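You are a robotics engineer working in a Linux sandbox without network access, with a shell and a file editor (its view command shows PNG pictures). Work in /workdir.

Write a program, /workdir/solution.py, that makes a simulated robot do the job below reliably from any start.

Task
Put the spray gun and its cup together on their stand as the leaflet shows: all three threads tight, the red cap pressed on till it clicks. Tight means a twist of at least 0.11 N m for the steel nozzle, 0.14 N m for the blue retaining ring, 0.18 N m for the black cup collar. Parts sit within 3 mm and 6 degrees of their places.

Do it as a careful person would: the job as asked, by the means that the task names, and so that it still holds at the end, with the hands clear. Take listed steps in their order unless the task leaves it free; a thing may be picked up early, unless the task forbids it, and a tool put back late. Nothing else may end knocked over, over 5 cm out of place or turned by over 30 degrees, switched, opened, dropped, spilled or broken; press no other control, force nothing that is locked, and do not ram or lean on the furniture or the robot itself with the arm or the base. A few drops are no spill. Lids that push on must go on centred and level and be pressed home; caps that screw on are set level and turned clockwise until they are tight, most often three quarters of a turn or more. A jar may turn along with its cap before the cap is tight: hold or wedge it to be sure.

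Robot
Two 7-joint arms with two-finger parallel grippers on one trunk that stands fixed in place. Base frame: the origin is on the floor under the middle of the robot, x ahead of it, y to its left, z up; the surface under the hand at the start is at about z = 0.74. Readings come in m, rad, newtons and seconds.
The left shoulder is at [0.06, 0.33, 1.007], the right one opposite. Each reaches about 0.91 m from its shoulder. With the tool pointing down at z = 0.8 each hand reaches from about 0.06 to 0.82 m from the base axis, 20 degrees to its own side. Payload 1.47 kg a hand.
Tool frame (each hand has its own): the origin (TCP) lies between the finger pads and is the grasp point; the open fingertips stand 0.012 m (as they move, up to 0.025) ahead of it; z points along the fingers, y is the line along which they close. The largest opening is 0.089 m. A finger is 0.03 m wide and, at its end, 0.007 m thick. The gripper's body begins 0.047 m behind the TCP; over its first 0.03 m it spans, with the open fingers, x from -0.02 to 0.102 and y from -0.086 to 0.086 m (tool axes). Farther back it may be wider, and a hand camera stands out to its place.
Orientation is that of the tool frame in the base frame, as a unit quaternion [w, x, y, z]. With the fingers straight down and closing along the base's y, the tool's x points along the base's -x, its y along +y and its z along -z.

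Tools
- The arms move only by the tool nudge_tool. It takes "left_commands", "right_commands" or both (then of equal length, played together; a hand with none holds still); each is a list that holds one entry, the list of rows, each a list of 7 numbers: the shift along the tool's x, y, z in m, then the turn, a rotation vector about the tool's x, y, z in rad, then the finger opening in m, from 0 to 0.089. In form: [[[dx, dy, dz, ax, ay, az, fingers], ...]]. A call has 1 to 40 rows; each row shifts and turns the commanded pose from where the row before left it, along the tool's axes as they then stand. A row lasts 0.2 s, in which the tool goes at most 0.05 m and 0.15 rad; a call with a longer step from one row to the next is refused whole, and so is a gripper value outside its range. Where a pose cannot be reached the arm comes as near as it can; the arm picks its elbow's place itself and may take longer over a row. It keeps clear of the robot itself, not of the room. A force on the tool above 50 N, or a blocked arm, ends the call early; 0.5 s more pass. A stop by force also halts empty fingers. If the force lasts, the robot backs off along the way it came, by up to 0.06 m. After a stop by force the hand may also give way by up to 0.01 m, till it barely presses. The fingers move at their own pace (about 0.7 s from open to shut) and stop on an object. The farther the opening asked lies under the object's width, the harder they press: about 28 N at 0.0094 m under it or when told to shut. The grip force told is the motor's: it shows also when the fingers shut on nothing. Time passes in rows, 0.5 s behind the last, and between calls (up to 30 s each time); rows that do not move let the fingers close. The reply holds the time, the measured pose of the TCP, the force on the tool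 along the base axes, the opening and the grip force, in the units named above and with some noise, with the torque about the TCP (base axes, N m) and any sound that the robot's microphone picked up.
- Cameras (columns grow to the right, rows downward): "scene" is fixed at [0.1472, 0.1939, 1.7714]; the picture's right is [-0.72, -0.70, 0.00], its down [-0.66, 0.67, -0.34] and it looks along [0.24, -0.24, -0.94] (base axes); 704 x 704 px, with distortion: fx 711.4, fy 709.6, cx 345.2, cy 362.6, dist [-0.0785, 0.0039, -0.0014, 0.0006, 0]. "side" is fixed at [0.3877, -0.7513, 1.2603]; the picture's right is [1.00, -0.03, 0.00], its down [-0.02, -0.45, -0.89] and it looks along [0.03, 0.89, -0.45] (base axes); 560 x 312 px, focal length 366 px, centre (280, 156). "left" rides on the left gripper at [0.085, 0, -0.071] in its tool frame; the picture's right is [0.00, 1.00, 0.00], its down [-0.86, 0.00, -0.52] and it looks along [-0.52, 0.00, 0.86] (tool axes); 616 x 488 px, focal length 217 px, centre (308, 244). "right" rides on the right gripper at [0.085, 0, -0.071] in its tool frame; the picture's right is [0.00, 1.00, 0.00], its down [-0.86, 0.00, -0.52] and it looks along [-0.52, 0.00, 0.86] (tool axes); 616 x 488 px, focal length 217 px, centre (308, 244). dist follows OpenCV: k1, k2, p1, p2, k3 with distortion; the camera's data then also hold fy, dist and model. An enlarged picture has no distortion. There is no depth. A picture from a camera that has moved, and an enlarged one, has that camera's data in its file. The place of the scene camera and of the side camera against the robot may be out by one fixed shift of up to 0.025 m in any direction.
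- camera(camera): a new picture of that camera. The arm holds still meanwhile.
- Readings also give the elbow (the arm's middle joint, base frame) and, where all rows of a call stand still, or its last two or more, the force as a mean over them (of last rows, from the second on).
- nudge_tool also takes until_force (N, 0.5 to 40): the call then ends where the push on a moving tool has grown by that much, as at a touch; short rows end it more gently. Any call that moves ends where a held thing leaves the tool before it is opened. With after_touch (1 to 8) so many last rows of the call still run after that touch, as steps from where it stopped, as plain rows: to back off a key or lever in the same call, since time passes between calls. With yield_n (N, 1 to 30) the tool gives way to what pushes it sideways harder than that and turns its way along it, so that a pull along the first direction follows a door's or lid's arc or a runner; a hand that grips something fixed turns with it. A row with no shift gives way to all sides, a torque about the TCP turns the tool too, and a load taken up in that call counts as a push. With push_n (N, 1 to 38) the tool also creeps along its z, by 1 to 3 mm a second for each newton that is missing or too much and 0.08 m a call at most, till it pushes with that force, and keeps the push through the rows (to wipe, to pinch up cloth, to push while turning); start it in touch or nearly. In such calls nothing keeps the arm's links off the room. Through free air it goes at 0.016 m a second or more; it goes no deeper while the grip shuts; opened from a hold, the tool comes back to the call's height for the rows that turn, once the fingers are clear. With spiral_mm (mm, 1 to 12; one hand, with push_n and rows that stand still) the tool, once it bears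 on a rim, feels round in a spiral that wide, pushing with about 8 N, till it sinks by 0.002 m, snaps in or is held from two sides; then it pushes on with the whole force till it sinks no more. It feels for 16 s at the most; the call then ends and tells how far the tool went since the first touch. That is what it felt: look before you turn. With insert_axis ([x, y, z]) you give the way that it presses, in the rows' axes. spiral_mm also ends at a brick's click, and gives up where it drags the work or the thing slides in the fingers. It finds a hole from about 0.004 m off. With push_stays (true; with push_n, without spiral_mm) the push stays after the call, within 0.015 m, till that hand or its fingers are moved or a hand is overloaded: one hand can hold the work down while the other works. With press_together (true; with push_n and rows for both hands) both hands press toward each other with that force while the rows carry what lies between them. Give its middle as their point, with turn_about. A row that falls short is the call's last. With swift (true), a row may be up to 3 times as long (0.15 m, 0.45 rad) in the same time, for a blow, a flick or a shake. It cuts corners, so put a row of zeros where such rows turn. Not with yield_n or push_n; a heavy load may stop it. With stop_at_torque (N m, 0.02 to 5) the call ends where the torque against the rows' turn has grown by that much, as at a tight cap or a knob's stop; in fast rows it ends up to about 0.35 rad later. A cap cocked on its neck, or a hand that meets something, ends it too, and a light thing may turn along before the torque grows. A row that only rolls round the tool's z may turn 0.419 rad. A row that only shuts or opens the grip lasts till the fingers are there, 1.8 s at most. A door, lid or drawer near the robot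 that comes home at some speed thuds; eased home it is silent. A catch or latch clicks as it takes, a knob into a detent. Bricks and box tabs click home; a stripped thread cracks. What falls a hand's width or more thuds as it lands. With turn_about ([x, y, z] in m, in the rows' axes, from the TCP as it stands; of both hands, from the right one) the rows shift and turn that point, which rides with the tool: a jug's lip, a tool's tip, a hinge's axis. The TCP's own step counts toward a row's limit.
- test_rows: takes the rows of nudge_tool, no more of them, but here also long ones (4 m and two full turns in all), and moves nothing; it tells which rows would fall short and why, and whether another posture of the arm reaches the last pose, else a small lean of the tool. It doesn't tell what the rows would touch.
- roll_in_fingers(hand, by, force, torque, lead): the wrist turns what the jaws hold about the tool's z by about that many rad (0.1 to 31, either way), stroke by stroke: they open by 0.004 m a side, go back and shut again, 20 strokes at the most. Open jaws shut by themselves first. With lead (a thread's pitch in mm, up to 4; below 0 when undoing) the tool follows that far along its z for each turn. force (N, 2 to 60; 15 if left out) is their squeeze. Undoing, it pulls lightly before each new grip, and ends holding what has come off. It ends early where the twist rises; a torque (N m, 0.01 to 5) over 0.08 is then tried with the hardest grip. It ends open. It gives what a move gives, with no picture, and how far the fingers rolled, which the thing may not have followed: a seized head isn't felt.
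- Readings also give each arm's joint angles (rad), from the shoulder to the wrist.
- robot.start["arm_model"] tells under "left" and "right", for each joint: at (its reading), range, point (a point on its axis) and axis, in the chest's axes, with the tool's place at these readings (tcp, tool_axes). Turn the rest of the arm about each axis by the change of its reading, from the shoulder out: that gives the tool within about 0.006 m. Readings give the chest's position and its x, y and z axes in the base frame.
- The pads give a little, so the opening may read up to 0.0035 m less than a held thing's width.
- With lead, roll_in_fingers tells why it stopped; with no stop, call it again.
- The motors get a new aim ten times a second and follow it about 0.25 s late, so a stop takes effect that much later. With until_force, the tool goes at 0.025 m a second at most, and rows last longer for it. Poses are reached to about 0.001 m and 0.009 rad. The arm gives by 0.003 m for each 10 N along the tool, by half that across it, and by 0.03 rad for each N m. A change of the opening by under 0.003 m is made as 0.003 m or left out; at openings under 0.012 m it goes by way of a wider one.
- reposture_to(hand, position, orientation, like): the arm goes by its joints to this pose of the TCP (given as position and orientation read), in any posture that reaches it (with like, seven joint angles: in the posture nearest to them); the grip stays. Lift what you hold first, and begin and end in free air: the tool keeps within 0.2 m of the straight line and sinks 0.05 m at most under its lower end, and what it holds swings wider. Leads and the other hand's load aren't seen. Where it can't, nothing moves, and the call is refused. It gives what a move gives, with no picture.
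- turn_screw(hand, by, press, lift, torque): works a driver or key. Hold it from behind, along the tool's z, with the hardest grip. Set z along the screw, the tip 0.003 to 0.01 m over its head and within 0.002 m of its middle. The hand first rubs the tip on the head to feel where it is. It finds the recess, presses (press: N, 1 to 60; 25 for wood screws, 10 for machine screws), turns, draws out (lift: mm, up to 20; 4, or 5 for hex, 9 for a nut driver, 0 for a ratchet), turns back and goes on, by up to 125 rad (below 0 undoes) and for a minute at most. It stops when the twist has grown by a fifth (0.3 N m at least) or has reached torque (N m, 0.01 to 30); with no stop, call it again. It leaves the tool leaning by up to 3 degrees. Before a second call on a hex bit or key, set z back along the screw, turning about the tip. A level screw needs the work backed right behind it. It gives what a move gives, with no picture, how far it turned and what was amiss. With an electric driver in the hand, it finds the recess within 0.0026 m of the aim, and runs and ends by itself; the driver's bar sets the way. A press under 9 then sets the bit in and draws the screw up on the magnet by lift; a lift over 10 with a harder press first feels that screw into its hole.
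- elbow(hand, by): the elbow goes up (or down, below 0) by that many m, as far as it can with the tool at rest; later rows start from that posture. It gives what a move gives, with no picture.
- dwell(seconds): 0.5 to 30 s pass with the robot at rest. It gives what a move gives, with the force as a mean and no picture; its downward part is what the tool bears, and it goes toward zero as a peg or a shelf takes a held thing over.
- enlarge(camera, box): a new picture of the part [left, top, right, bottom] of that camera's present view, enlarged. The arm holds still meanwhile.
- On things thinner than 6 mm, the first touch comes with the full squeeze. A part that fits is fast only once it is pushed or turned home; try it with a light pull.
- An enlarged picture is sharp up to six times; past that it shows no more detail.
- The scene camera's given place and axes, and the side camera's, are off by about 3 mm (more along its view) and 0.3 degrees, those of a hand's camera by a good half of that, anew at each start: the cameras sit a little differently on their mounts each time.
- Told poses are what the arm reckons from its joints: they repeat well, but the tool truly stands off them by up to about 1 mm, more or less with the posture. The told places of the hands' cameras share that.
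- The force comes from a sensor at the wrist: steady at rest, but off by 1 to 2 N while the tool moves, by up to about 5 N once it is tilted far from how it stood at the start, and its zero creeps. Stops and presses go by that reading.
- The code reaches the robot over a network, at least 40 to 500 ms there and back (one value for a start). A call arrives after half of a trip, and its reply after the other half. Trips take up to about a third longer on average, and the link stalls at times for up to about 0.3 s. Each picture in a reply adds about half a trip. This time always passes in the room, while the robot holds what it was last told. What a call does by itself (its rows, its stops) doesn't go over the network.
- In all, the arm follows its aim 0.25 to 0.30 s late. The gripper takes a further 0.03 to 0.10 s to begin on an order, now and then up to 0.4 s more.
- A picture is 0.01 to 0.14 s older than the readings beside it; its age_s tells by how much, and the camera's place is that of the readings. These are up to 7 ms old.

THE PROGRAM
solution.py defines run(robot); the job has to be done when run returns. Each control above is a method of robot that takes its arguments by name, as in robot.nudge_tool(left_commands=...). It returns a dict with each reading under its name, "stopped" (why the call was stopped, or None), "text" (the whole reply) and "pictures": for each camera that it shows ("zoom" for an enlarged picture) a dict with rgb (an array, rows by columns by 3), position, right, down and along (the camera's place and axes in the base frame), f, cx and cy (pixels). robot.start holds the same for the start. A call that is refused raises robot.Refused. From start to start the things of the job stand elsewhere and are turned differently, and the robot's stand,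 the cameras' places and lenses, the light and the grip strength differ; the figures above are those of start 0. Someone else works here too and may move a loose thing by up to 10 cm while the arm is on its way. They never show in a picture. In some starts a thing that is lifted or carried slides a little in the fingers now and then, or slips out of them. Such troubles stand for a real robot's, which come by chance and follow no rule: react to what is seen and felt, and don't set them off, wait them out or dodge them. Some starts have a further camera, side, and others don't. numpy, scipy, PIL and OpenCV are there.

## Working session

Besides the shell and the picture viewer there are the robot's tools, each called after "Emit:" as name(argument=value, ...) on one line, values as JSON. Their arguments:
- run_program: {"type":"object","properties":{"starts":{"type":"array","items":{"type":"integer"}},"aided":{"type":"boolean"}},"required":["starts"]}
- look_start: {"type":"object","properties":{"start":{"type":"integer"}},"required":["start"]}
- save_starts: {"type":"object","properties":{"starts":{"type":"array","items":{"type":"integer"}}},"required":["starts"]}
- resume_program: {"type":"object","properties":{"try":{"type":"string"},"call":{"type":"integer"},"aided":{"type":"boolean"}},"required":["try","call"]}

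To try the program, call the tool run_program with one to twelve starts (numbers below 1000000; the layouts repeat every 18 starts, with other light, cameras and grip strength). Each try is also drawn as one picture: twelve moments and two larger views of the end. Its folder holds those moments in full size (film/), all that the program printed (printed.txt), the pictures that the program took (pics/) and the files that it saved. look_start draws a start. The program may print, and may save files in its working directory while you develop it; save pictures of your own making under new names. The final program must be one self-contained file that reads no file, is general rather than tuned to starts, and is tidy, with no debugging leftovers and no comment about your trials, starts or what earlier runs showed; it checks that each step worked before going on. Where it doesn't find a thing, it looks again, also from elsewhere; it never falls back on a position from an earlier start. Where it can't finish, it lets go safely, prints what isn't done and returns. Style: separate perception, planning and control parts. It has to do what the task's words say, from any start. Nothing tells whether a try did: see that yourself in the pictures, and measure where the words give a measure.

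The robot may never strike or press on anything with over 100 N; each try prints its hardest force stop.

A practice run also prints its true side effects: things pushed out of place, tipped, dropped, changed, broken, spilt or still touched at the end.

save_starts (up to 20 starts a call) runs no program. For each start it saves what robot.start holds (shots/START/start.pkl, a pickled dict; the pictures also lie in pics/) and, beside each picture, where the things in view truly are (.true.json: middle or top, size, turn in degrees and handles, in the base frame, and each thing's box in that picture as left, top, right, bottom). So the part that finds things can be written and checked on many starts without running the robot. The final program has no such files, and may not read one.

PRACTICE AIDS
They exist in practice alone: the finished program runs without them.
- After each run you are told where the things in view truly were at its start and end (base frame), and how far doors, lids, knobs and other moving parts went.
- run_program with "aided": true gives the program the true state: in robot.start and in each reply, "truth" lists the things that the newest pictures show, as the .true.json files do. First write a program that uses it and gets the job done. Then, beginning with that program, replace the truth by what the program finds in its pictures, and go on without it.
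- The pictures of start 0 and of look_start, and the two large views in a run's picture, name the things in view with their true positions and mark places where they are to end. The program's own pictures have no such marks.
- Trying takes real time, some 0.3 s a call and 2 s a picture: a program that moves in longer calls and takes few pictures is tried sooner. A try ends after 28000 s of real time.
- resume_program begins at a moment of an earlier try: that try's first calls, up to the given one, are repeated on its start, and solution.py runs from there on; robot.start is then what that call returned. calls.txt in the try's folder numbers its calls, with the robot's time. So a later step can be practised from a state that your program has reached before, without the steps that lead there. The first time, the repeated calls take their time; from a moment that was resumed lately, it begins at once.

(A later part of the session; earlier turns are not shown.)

View /workdir/pics/g.png

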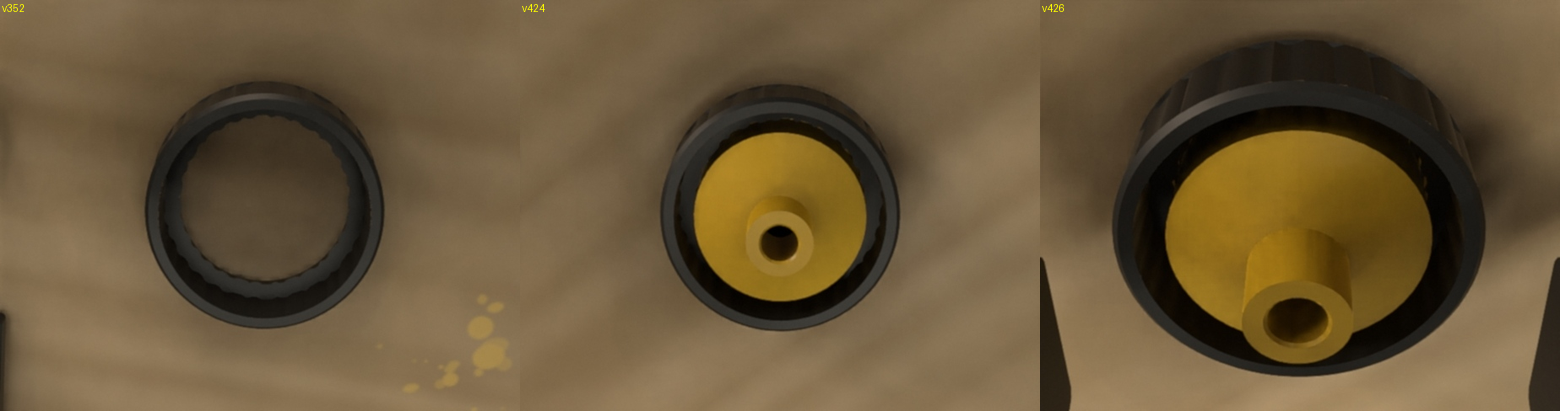

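```bash
cd /workdir && cat build.sh && wc -l src/*.py
```

```text
#!/bin/bash
# build.sh [dev files...] : joins src into solution.py
cd /workdir; cat src/[a-y]_*.py "$@" > solution.py; python3 -m py_compile solution.py && wc -l solution.py
   207 src/a_geometry.py
   124 src/b_parts.py
   194 src/c_fitting.py
   233 src/d_survey.py
    82 src/d_tipped.py
   101 src/e_bench.py
    78 src/g_reach.py
   143 src/h_grasp.py
   149 src/i_righting.py
   165 src/k_arm.py
   610 src/m_job.py
  2086 total
```

```bash
cd /workdir && cat src/a_geometry.py src/b_parts.py src/c_fitting.py
```

```text
"""Assemble the spray gun and its cup on their stand, in the leaflet's order."""

from contextlib import suppress
from dataclasses import dataclass
from functools import cached_property, lru_cache
from itertools import cycle, product

import cv2
import numpy as np
from scipy.optimize import least_squares
from scipy.spatial import cKDTree
from scipy.spatial.transform import Rotation

# =============================================================================
# Geometry
# =============================================================================

MM = 0.001
GOLDEN_ANGLE = np.pi * (3 - np.sqrt(5))
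UP = np.array([0.0, 0.0, 1.0])
TOOL_DOWN = np.diag([-1.0, 1.0, -1.0])


def turn(vector):
    """Rotation matrix of a rotation vector."""
    return Rotation.from_rotvec(vector).as_matrix()


def turn_vector(matrix):
    return Rotation.from_matrix(matrix).as_rotvec()


def norm(vectors):
    return np.linalg.norm(vectors, axis=-1)


def unit(vectors):
    return vectors / np.maximum(norm(vectors), 1e-12)[..., None]


def heading(angle):
    return np.array([np.cos(angle), np.sin(angle), 0.0])


def leaning(bearing, tilt):
    """Axes whose z is tilted towards a bearing, and whose y is level."""
    return turn(UP * bearing) @ turn([0, tilt, 0])


def wrap(angle, period=2 * np.pi):
    return (angle + period / 2) % period - period / 2


class Pose:
    """A frame: its origin and its axes (as columns) in a parent frame."""

    def __init__(self, origin, axes=None):
        self.origin = np.array(origin, float)
        self.axes = np.eye(3) if axes is None else np.array(axes, float)

    def outward(self, points):
        return np.asarray(points) @ self.axes.T + self.origin

    def inward(self, points):
        return (np.asarray(points) - self.origin) @ self.axes

    def __mul__(self, other):
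        return Pose(self.outward(other.origin), self.axes @ other.axes)

    def inverse(self):
        return Pose(-self.origin @ self.axes, self.axes.T)

    def shifted(self, shift):
        return Pose(self.origin + shift, self.axes)

    def at_height(self, z):
        return Pose([self.origin[0], self.origin[1], z], self.axes)

    @property
    def tilt(self):
        """Angle between the frame's z axis and the vertical line."""
        return float(np.arccos(min(1.0, abs(self.axes[2, 2]))))


class Shape:
    """A solid of revolution, given by its closed (radius, height) outline in mm."""

    CELL = 0.1 * MM

    def __init__(self, outline):
        self.outline = np.array(outline, float) * MM
        self.radius, self.height = self.outline.max(axis=0)
        self.low = self.outline[:, 1].min()
        cells = np.round((self.outline - [0, self.low]) / self.CELL).astype(np.int32)
        section = np.zeros((cells[:, 1].max() + 3, cells[:, 0].max() + 3), np.uint8)
        cv2.fillPoly(section, [cells], 1)
        self.section = cv2.erode(section, np.ones((3, 3), np.uint8)).astype(bool)

    @property
    def profile(self):
        """Points (radius, height) all along each side of the outline."""
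        return np.linspace(self.outline, np.roll(self.outline, -1, axis=0), 200, axis=1)

    def inner_points(self, count):
        """Points that are spread evenly through the solid."""
        rows, columns = np.nonzero(self.section)
        volume = np.cumsum(columns + 0.5)
        chosen = np.searchsorted(volume, (np.arange(count) + 0.5) / count * volume[-1])
        radii, angles = columns[chosen] * self.CELL, np.arange(count) * GOLDEN_ANGLE
        return np.stack([radii * np.cos(angles), radii * np.sin(angles), rows[chosen] * self.CELL + self.low], 1)

    def skin(self, count):
        """Points that are spread evenly over the surface."""
        profile = self.profile
        area = np.cumsum(profile[..., 0] * norm(profile[:, -1:] - profile[:, :1]))
        radii, heights = profile.reshape(-1, 2)[np.searchsorted(area, (np.arange(count) + 0.5) / count * area[-1])].T
        angles = np.arange(count) * GOLDEN_ANGLE
        return np.stack([radii * np.cos(angles), radii * np.sin(angles), heights], 1)

    def rims(self, spacing=3 * MM):
        """Points on the circles that the outline's corners sweep."""
        return np.array([r * heading(angle) + z * UP for r, z in self.outline
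                         for angle in np.linspace(0, 2 * np.pi, int(2 * np.pi * r / spacing) + 2)])

    def hang(self, axes):
        """How far the solid reaches below its origin when it has these axes."""
        return float((self.outline @ [norm(axes[2, :2]), -axes[2, 2]]).max())

    def hides(self, points, eye):
        """Which points does the solid hide from the eye? All in the solid's frame."""
        steps = np.arange(0.4 * MM, 2 * self.radius + self.height - self.low, 0.5 * MM)
        along = points[:, None] + unit(eye - points)[:, None] * steps[:, None]
        rows = np.round((along[..., 2] - self.low) / self.CELL).astype(int)
        columns = np.round(norm(along[..., :2]) / self.CELL).astype(int)
        last_row, last_column = np.array(self.section.shape) - 1
        inside = self.section[np.clip(rows, 0, last_row), np.minimum(columns, last_column)]
        return (inside & (rows > 0)).any(axis=1)

    def edges(self, eye, spacing=MM):
        """Points and directions of the creases and contours that the eye can see."""
        points, directions = [], []
        bearing, distance = np.arctan2(eye[1], eye[0]), max(norm(eye[:2]), 1e-6)
        for (r, z), (next_r, next_z) in zip(self.outline, np.roll(self.outline, -1, axis=0)):
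            if r > 0:
                angles = np.linspace(0, 2 * np.pi, max(16, int(2 * np.pi * r / spacing)), endpoint=False)
                c, s = np.cos(angles), np.sin(angles)
                points.append(np.stack([r * c, r * s, np.full_like(c, z)], 1))
                directions.append(np.stack([-s, c, 0 * c], 1))
            if next_z - z > 2 * MM and r > 0:
                cosine = (r + (next_r - r) / (next_z - z) * (eye[2] - z)) / distance
                for angle in bearing + np.arccos(cosine) * np.array([-1, 1]) if abs(cosine) < 1 else []:
                    start, end = r * heading(angle) + z * UP, next_r * heading(angle) + next_z * UP
                    shares = np.linspace(0, 1, max(3, int(norm(end - start) / spacing) + 2))[1:-1, None]
                    points.append(start + shares * (end - start))
                    directions.append(np.tile(unit(end - start), (len(shares), 1)))
        points, directions = np.concatenate(points), np.concatenate(directions)
        seen = ~self.hides(points, eye)
        return points[seen], directions[seen]


def grid_over(area, step, z):
    """Level grid of points between a low and a high corner."""
    xs, ys = (np.linspace(low, high, round((high - low) / step) + 1) for low, high in np.transpose(area)[:2])
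    return np.stack(np.meshgrid(xs, ys, [z], indexing="ij"), -1)[:, :, 0]


def box_corners(boxes):
    return np.stack([boxes[:, choice, [0, 1, 2]] for choice in product((0, 1), repeat=3)], axis=1)


def box_points(box):
    """Points all over the top of a box and at its lower corners."""
    top = grid_over(box, 4 * MM, box[1][2])
    return np.concatenate([top.reshape(-1, 3), top[[0, 0, -1, -1], [0, -1, 0, -1]] - UP * (box[1][2] - box[0][2])])


def fingertip_lead(opening):
    """How far the fingertips stand ahead of the TCP; the fingers swing on a linkage."""
    return np.sqrt(0.055 ** 2 - (opening / 2 - 0.0089) ** 2) - 0.030


def hand_boxes(opening):
    """The hand as boxes (low corner, high corner) in the tool frame: fingertips first, the camera last."""
    tip, pad = fingertip_lead(opening), opening / 2
    finger = [((-0.015, pad, tip - 0.011), (0.015, pad + 0.007, tip)),
              ((-0.015, pad, tip - 0.040), (0.015, pad + 0.0135, tip - 0.010)),
              ((-0.015, pad, tip - 0.056), (0.015, pad + 0.022, tip - 0.040)),
              ((-0.009, pad, tip - 0.095), (0.009, pad + 0.036, tip - 0.052)),
              ((-0.009, pad, tip - 0.095), (0.009, pad + 0.050, tip - 0.060))]
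    fingers = [box for low, high in finger
               for box in ((low, high), ((low[0], -high[1], low[2]), (high[0], -low[1], high[2])))]
    body = [((-0.030, -0.055, -0.100), (0.030, 0.055, -0.048)),
            ((-0.038, -0.052, -0.160), (0.038, 0.052, -0.100)),
            ((-0.050, -0.055, -0.230), (0.050, 0.055, -0.160)),
            ((-0.059, -0.020, -0.122), (-0.030, 0.020, -0.081)),
            ((0.030, -0.010, -0.130), (0.080, 0.010, -0.090)),
            ((0.068, -0.021, -0.102), (0.110, 0.021, -0.062))]
    return np.array(fingers + body)


def boxes_hide(boxes, points, eye):
    """Which points do the boxes hide from the eye? All in the boxes' frame."""
    way = (points - eye)[:, None]
    way = np.where(np.abs(way) < 1e-9, 1e-9, way)
    first, second = (boxes[:, 0] - eye) / way, (boxes[:, 1] - eye) / way
    enter, leave = np.minimum(first, second).max(-1), np.maximum(first, second).min(-1)
    return ((enter < leave) & (enter < 1) & (leave > 0)).any(axis=1)


# =============================================================================
# The things of the job
# =============================================================================

BENCH = 0.740
PLATE = BENCH + 0.008
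NECK = BENCH + 0.144
SEAT_FROM_GUN = 0.105
PITCH = 0.0015
THREAD_TURN = 3 * 2 * np.pi


@dataclass(frozen=True, eq=False)
class Part:
    """A loose part. Lengths are in m; the colour is (brightness, red - green, green - blue) against wood."""

    name: str
    shape: Shape
    colour: tuple
    clarity: float          # share of its outline's edges that a picture usually shows
    width: float            # between the jaws
    tips: float             # height of the fingertips over its foot while it is held
    home: str               # "gun" or "seat"
    rest: float             # height of its foot over that of its home once it is fitted
    entry: float            # height of its foot over that of its home as it starts to go on
    perch: float = 0.0      # height of its foot over the bench where it is kept
    twist: float = 0.0      # torque that makes its thread tight
    room: float = -1.0      # height over its home down to which the fingertips have room; it slides on by itself
    ledge: float = 0.0      # height of a rim of its own that lies under the fingertips
    horns: float = 0.0      # by how much it stands out above its round shape
    reversible: bool = False

    @property
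    def middle(self):
        return UP * self.shape.height / 2

    @property
    def size(self):
        """Radius of the ball round its middle that holds it."""
        return float(np.hypot(self.shape.radius, self.shape.height / 2))

    @property
    def grip_top(self):
        """The height up to which it is wide enough for the jaws."""
        radii, heights = self.shape.outline.T
        return heights[radii > self.width / 2 - MM].max()

    @cached_property
    def tipping_angle(self):
        """The greatest tilt from which it falls back onto its foot."""
        radii, heights = self.shape.outline.T
        return np.arctan2(radii[heights < 2 * MM].max(), self.shape.inner_points(50)[:, 2].mean())

    def colour_misfit(self, tints):
        """Squared distance, in tolerances, of colours from its own."""
        tolerance = np.array([0.17, 0.025, 0.03]) + np.array([0.15, 0.15, 0.2]) * np.hypot(*self.colour[1:])
        return (((tints - self.colour) / tolerance) ** 2).sum(axis=-1)

    def fits_between(self, opening):
        return -0.0035 < opening - self.width < 0.003


GUN_HEAD = Shape([(0, -30), (16.5, -30), (16.5, -18), (7.5, -18), (7.5, -1.2), (6.5, 0), (5.7, 0),
                  (4.9, -1.2), (4.9, -28), (0, -28)])
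CUP_SEAT = Shape([(26.3, 0), (30.9, 0), (30.9, 12.8), (29.9, 13.8), (27.9, 13.8), (26.3, 12.3)])
COILS = Shape([(3.2, 0)] + [(4.2, z) for z in np.linspace(0, 24, 17)] + [(3.2, 24)])

HORN_TOP = np.array([(7.1, -3.3, 36.7), (11.6, -3.3, 36.7), (11.6, 3.3, 36.7), (7.1, 3.3, 36.7)]) * MM

# The parts block round the needle's axis, with x towards the gasket: its upper deck, lower deck and rails.
BLOCK_BOXES = np.array([[(-0.070, -0.020, BENCH), (0.020, 0.020, BENCH + 0.016)],
                        [(0.020, -0.020, BENCH), (0.080, 0.020, BENCH + 0.008)],
                        [(0.047, -0.020, BENCH), (0.063, 0.020, BENCH + 0.016)]])

# In the stand's frame, which has the gun on its z axis and x towards the seat; boxes by low and high corner.
STAND_MIDDLE, STAND_HALF_SIZE = 0.011, np.array([0.139, 0.042])
BENCH_TOP = np.array([(-0.318, -0.330), (0.450, 0.226)])
STAND_BOXES = np.array([[(-0.128, -0.042, BENCH), (0.150, 0.042, PLATE)],
                        [(-0.150, -0.010, 0.775), (-0.110, 0.010, 0.815)],
                        [(-0.115, -0.016, PLATE), (-0.075, 0.016, 0.832)],
                        [(-0.080, -0.012, 0.790), (-0.015, 0.012, 0.845)],
                        [(0.015, -0.011, 0.790), (0.042, 0.011, 0.847)],
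                        [(-0.019, -0.019, PLATE), (0.019, 0.019, 0.800)],
                        [(-0.014, -0.014, 0.800), (0.014, 0.014, 0.855)],
                        [(-0.010, 0.010, 0.780), (0.010, 0.030, 0.800)]])

SPRING = Part("needle spring", Shape([(3.2, 0), (4.5, 0), (4.5, 24), (3.2, 24)]),
              (-0.27, -0.07, -0.12), 0.6, 0.009, 0.010, "gun", -0.070, 0.0, room=0.0015, reversible=True)
NEEDLE = Part("paint needle", Shape([(0, 0), (4.5, 0), (4.5, 33), (2, 35), (2, 54), (0.7, 59), (0, 59)]),
              (-0.72, 0.22, 0.64), 0.6, 0.009, 0.015, "gun", -0.046, 0.0, perch=0.006, room=0.0015)
GASKET = Part("white gasket", Shape([(7.9, 0.6), (15, 0.6), (15, 2.4), (7.9, 2.4)]),
              (0.42, -0.13, -0.20), 0.95, 0.030, -0.004, "gun", -0.018, 0.0, perch=0.016, room=-0.0175,
              reversible=True)
BAFFLE = Part("black baffle ring", Shape([(7.9, 0.7), (15, 0.7), (15, 8.3), (14.3, 9), (7.9, 9)]),
              (-0.63, -0.09, -0.17), 0.87, 0.030, 0.002, "gun", -0.015, 0.0, reversible=True)
NOZZLE = Part("steel nozzle", Shape([(7.7, 0), (10.5, 0), (10.5, 11), (6, 15), (5.2, 21), (1.2, 24), (0, 24), (0, 8), (7.7, 8)]),
              (-0.25, -0.08, -0.14), 0.72, 0.021, 0.003, "gun", -0.006, -0.0015, twist=0.11)
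AIR_CAP = Part("brass air cap", Shape([(11.2, 0), (15.4, 0), (15.4, 4), (13.5, 4), (13.5, 24), (11, 28),
                                       (1.8, 28), (1.8, 22), (11.2, 22)]),
               (-0.38, 0.12, 0.75), 0.75, 0.027, 0.007, "gun", -0.006, 0.005, ledge=0.0045, horns=0.0087)
RING = Part("blue retaining ring", Shape([(17.1, 0), (20.5, 0), (21.2, 1), (21.2, 23.9), (19.8, 25.5),
                                          (13.9, 25.5), (13.9, 21.7), (17.1, 21.7)]),
            (-0.65, -0.58, -0.62), 0.8, 0.043, 0.005, "gun", -0.024, -0.0195, twist=0.14)
CUP = Part("grey outer cup", Shape([(0, 0), (24, 0), (25.8, 1.7), (25.8, 63.8), (23.6, 63.8), (22.6, 62.8),
                                    (22.6, 4.3), (0, 4.3)]),
           (-0.42, -0.12, -0.17), 0.75, 0.051, 0.040, "seat", 0.0, 0.014)
LINER = Part("white cup liner", Shape([(0, 0), (20, 0), (22.1, 2.8), (22.1, 56), (25.2, 56), (25.2, 57.8),
                                       (20.4, 57.8), (19.6, 56.8), (19.6, 3.4), (0, 3.4)]),
             (0.03, -0.09, -0.14), 0.82, 0.049, 0.044, "seat", 0.008, 0.064, room=0.066)
STRAINER = Part("green strainer", Shape([(16.5, 0), (19.2, 0), (19.2, 6), (25.4, 6), (25.4, 8), (18, 8), (18, 12),
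                                         (17, 13), (16, 13), (16, 7), (6, 7), (6, 21), (5, 22), (0, 22), (0, 6), (16.5, 6)]),
                (-0.35, -0.44, 0.06), 0.75, 0.012, 0.014, "seat", 0.060, 0.066, ledge=0.013)
LID = Part("yellow cup lid", Shape([(18.5, 0), (25.4, 0), (25.4, 3), (21.4, 3), (21.4, 18), (8, 24), (8, 36),
                                    (4.3, 36), (4.3, 22), (18.5, 16)]),
           (-0.18, 0.05, 0.70), 0.85, 0.043, 0.0055, "seat", 0.068, 0.073, ledge=0.004)
COLLAR = Part("black cup collar", Shape([(25.9, 0), (29, 0), (29.8, 1), (29.8, 14.7), (28.8, 15.7), (22, 15.7),
                                         (22, 12.1), (25.9, 12.1)]),
              (-0.85, -0.08, -0.15), 0.87, 0.060, 0.003, "seat", 0.0577, 0.0622, twist=0.18)
RED_CAP = Part("red spout cap", Shape([(8.5, 0), (10.9, 0), (10.9, 14.5), (9.5, 16.5), (0, 16.5), (0, 13), (8.5, 13)]),
               (-0.44, 0.70, -0.13), 0.82, 0.022, 0.003, "seat", 0.0968, 0.104)

LEAFLET_ORDER = (SPRING, NEEDLE, GASKET, BAFFLE, NOZZLE, AIR_CAP, RING, CUP, LINER, STRAINER, LID, COLLAR, RED_CAP)


# =============================================================================
# Perception: fitting shapes to pictures
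# =============================================================================

def sample(image, pixels):
    """Values of an image at (column, row) places; the border is repeated."""
    flat = (pixels.reshape(-1, 2) - 0.5).astype(np.float32)
    grid = np.resize(flat, (-(-len(flat) // 1024), 1024, 2))
    values = cv2.remap(image, grid, None, cv2.INTER_LINEAR, borderMode=cv2.BORDER_REPLICATE)
    return values.reshape(-1, *image.shape[2:])[:len(flat)].reshape(pixels.shape[:-1] + image.shape[2:])


def camera_axes(picture):
    return Rotation.from_matrix(np.stack([picture["right"], picture["down"], picture["along"]], 1)).as_matrix()


class View:
    """A picture of a hand's camera, with the pose of that hand and its opening."""

    def __init__(self, picture, tool, opening, mount_error):
        self.picture, self.rgb = picture, picture["rgb"]
        self.focal = picture["f"]
        self.centre = np.array([picture["cx"], picture["cy"]])
        self.size = np.array(self.rgb.shape[1::-1])
        self.told = Pose(picture["position"], camera_axes(picture))
        self.tool, self.opening = tool, opening
        self.camera = self.corrected(mount_error)
        self._tensors = {}

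    def corrected(self, mount_error):
        """The camera's pose, given its shift and turn on the mount in its own axes."""
        return self.told * Pose(mount_error[:3], turn(mount_error[3:]))

    def project(self, points, camera=None):
        local = (camera or self.camera).inward(points)
        return self.centre + self.focal * local[..., :2] / np.maximum(local[..., 2:], 1e-3)

    def pixels_per_metre(self, point):
        return self.focal / max(self.camera.inward(point)[2], 1e-3)

    def shows(self, points, margin=0.5 * MM):
        """Which points lie inside the picture and are not hidden by the hand itself?"""
        pixels = self.project(points)
        inside = ((pixels > 3) & (pixels < self.size - 3)).all(axis=-1)
        boxes = hand_boxes(self.opening)[:-2] + np.array([-margin, margin])[:, None]
        return inside & ~boxes_hide(boxes, self.tool.inward(points), self.tool.inward(self.camera.origin))

    def outlines(self, bodies, margin=3):
        """Mask of the picture's pixels that are covered by convex bodies, each given by its points."""
        mask = np.zeros(self.rgb.shape[:2], np.uint8)
        for body in bodies:
            cv2.fillConvexPoly(mask, cv2.convexHull(np.round(self.project(body)).astype(np.int32)), 1)
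        return cv2.dilate(mask, np.ones((2 * margin + 1,) * 2, np.uint8)).astype(np.float32)

    def contrast(self, pixels, normals, blur):
        """Squared colour gradient across and along an edge, in units of the picture's grain."""
        blur = round(blur * 4) / 4
        if blur not in self._tensors:
            image = cv2.GaussianBlur(np.log(self.rgb.astype(np.float32) + 25), (0, 0), blur)
            dx, dy = (cv2.Sobel(image, cv2.CV_32F, *order, scale=blur / 8) for order in ((1, 0), (0, 1)))
            tensor = np.stack([(dx * dx).sum(2), (dx * dy).sum(2), (dy * dy).sum(2)], 2)
            self._tensors[blur] = tensor / (3 * np.median(tensor[..., 0] + tensor[..., 2]) + 0.025 ** 2)
        xx, xy, yy = np.moveaxis(sample(self._tensors[blur], pixels), -1, 0)
        across = np.maximum(xx * normals[..., 0] ** 2 + 2 * xy * normals[..., 0] * normals[..., 1]
                            + yy * normals[..., 1] ** 2, 0)
        return across, xx + yy - across

    def edge_score(self, pixels, normals, blur):
        """Near 1 on a clear edge with this normal, near -1 on one that crosses it."""
        across, along = self.contrast(pixels, normals, blur)
        return (across - along) / (across + along + 2 * np.sqrt(across) + 1)


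@dataclass
class Fit:
    pose: Pose
    support: float          # share of the expected edges that the pictures show


def expected_edges(view, shape, pose, others=(), spacing=MM):
    """Edge points of a posed shape (in its own frame) that a view shows, and their normals in it."""
    points, directions = shape.edges(pose.inward(view.camera.origin), spacing)
    world = pose.outward(points)
    seen = view.shows(world)
    for other, other_pose in others:
        seen &= ~other.hides(other_pose.inward(world), other_pose.inward(view.camera.origin))
    along = unit(view.project(pose.outward(points + 0.1 * MM * directions)) - view.project(world))
    return points[seen], np.stack([-along[seen, 1], along[seen, 0]], 1)


def edge_scores(view, shape, pose, shifts, step, others=(), pool=np.mean):
    """How well the shape's edges meet edges of the picture, for each shift of its pose."""
    points, normals = expected_edges(view, shape, pose, others, max(2 * step, shape.radius / 8))
    if len(points) < 12:
        return np.zeros(len(shifts))
    blur = np.clip(0.5 * step * view.pixels_per_metre(pose.origin), 1.0, 9.0)
    return pool(view.edge_score(view.project(pose.outward(points) + shifts[:, None]), normals, blur), axis=1)


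def search(views, shape, pose, reach, others=(), directions=np.eye(3)[:2]):
    """Shift the pose along two directions, by up to reach, to where the edges fit best."""
    while True:
        step = max(reach / 12, 0.25 * MM)
        line = np.arange(-np.ceil(reach / step), np.ceil(reach / step) + 1) * step
        shifts = np.stack(np.meshgrid(line, line), -1).reshape(-1, 2) @ directions
        scores = sum(edge_scores(view, shape, pose, shifts, step, others) for view in views)
        pose = pose.shifted(shifts[np.argmax(scores)])
        if step < 0.5 * MM:
            return pose
        reach = 2.5 * step


def snap(view, shape, pose, reach, others=()):
    """Find, for each expected edge point, the picture's edge within reach of it."""
    points, normals = expected_edges(view, shape, pose, others)
    if not len(points):
        return points, normals, normals, np.zeros(0)
    reach = max(reach * view.pixels_per_metre(pose.origin), 1.5)
    offsets = np.linspace(-reach, reach, 25)
    pixels = view.project(pose.outward(points))
    across, along = view.contrast(pixels[:, None] + normals[:, None] * offsets[:, None], normals[:, None], 1.25)
    strength = np.sqrt(across)
    inner = strength[:, 1:-1]
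    peaks = (inner > strength[:, :-2]) & (inner >= strength[:, 2:]) & (across > 3 * along)[:, 1:-1]
    trust = peaks * inner ** 2 / (inner ** 2 + 1)
    best = np.argmax(trust * np.sqrt(inner) * np.exp(-1.5 * (offsets[1:-1] / reach) ** 2), axis=1)
    rows = np.arange(len(points))
    before, at, after = (strength[rows, best + k] for k in range(3))
    fraction = np.clip(0.5 * (before - after) / np.minimum(before - 2 * at + after, -1e-9), -0.5, 0.5)
    found = offsets[best + 1] + fraction * (offsets[1] - offsets[0])
    return points, normals, pixels + normals * found[:, None], trust[rows, best]


def edge_misfit(view, matches, pose, camera=None):
    """Weighted distances (in units of 0.15 mm) between expected and found edges."""
    points, normals, found, trust = matches
    gaps = ((view.project(pose.outward(points), camera) - found) * normals).sum(axis=1)
    return np.sqrt(trust) * gaps / max(0.15 * MM * view.pixels_per_metre(pose.origin), 0.5)


def support(views, shape, pose, others=()):
    trust = np.concatenate([snap(view, shape, pose, 0.4 * MM, others)[3] for view in views])
    return float(trust.mean()) if len(trust) >= 20 else 0.0


def refine(views, shape, start, height_slack=0.0, tilt_slack=0.0, others=()):
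    """Least-squares pose of a shape; the slacks tell how far its height and tilt may be off."""
    slack = np.array([0.02, 0.02, height_slack, tilt_slack, tilt_slack])
    free = slack > 0

    def posed(values):
        change = np.zeros(6)
        change[:5][free] = values * slack[free]
        return Pose(start.origin + change[:3], start.axes @ turn(change[3:]))

    def misfit(values):
        pose = posed(values)
        return np.concatenate([edge_misfit(v, m, pose) for v, m in zip(views, matches)] + [values] * 4)

    values = np.zeros(free.sum())
    for reach in (1.0 * MM, 0.7 * MM, 0.5 * MM, 0.4 * MM):
        matches = [snap(view, shape, posed(values), reach, others) for view in views]
        values = least_squares(misfit, values, loss="cauchy", x_scale="jac", max_nfev=12).x
    return Fit(posed(values), support(views, shape, posed(values), others))


def locate(views, shape, guess, reach, height_slack=0.0, tilt_slack=0.0, others=()):
    return refine(views, shape, search(views, shape, guess, reach, others), height_slack, tilt_slack, others)


class Marks:
    """The edges that a hand's camera shows on a part just gripped; they tell later how far it has slid."""

    BLUR = 1.5

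    def __init__(self, view, shape, pose):
        skin = shape.skin(12000)
        points = pose.outward(skin[~shape.hides(skin, pose.inward(view.camera.origin))])
        points = points[view.shows(points, margin=-MM)]
        angles = np.radians(np.arange(35, 146, 10))
        normals = np.stack([np.cos(angles), np.sin(angles)], 1)
        scores = view.edge_score(view.project(points)[:, None], normals, self.BLUR)
        best = np.argsort(-scores.max(axis=1))[:len(points) // 10]
        self.points, self.normals = view.tool.inward(points[best]), normals[scores[best].argmax(axis=1)]
        self.score = scores[best].max(axis=1).mean()

    def slide(self, view):
        """How far down the marks have gone, and how well they match there."""
        slides = np.arange(-5, 22, 0.25) * MM
        pixels = view.project(view.tool.outward(self.points) - slides[:, None, None] * UP)
        scores = view.edge_score(pixels, self.normals, self.BLUR).mean(axis=1)
        return slides[np.argmax(scores)], scores.max() / self.score
```

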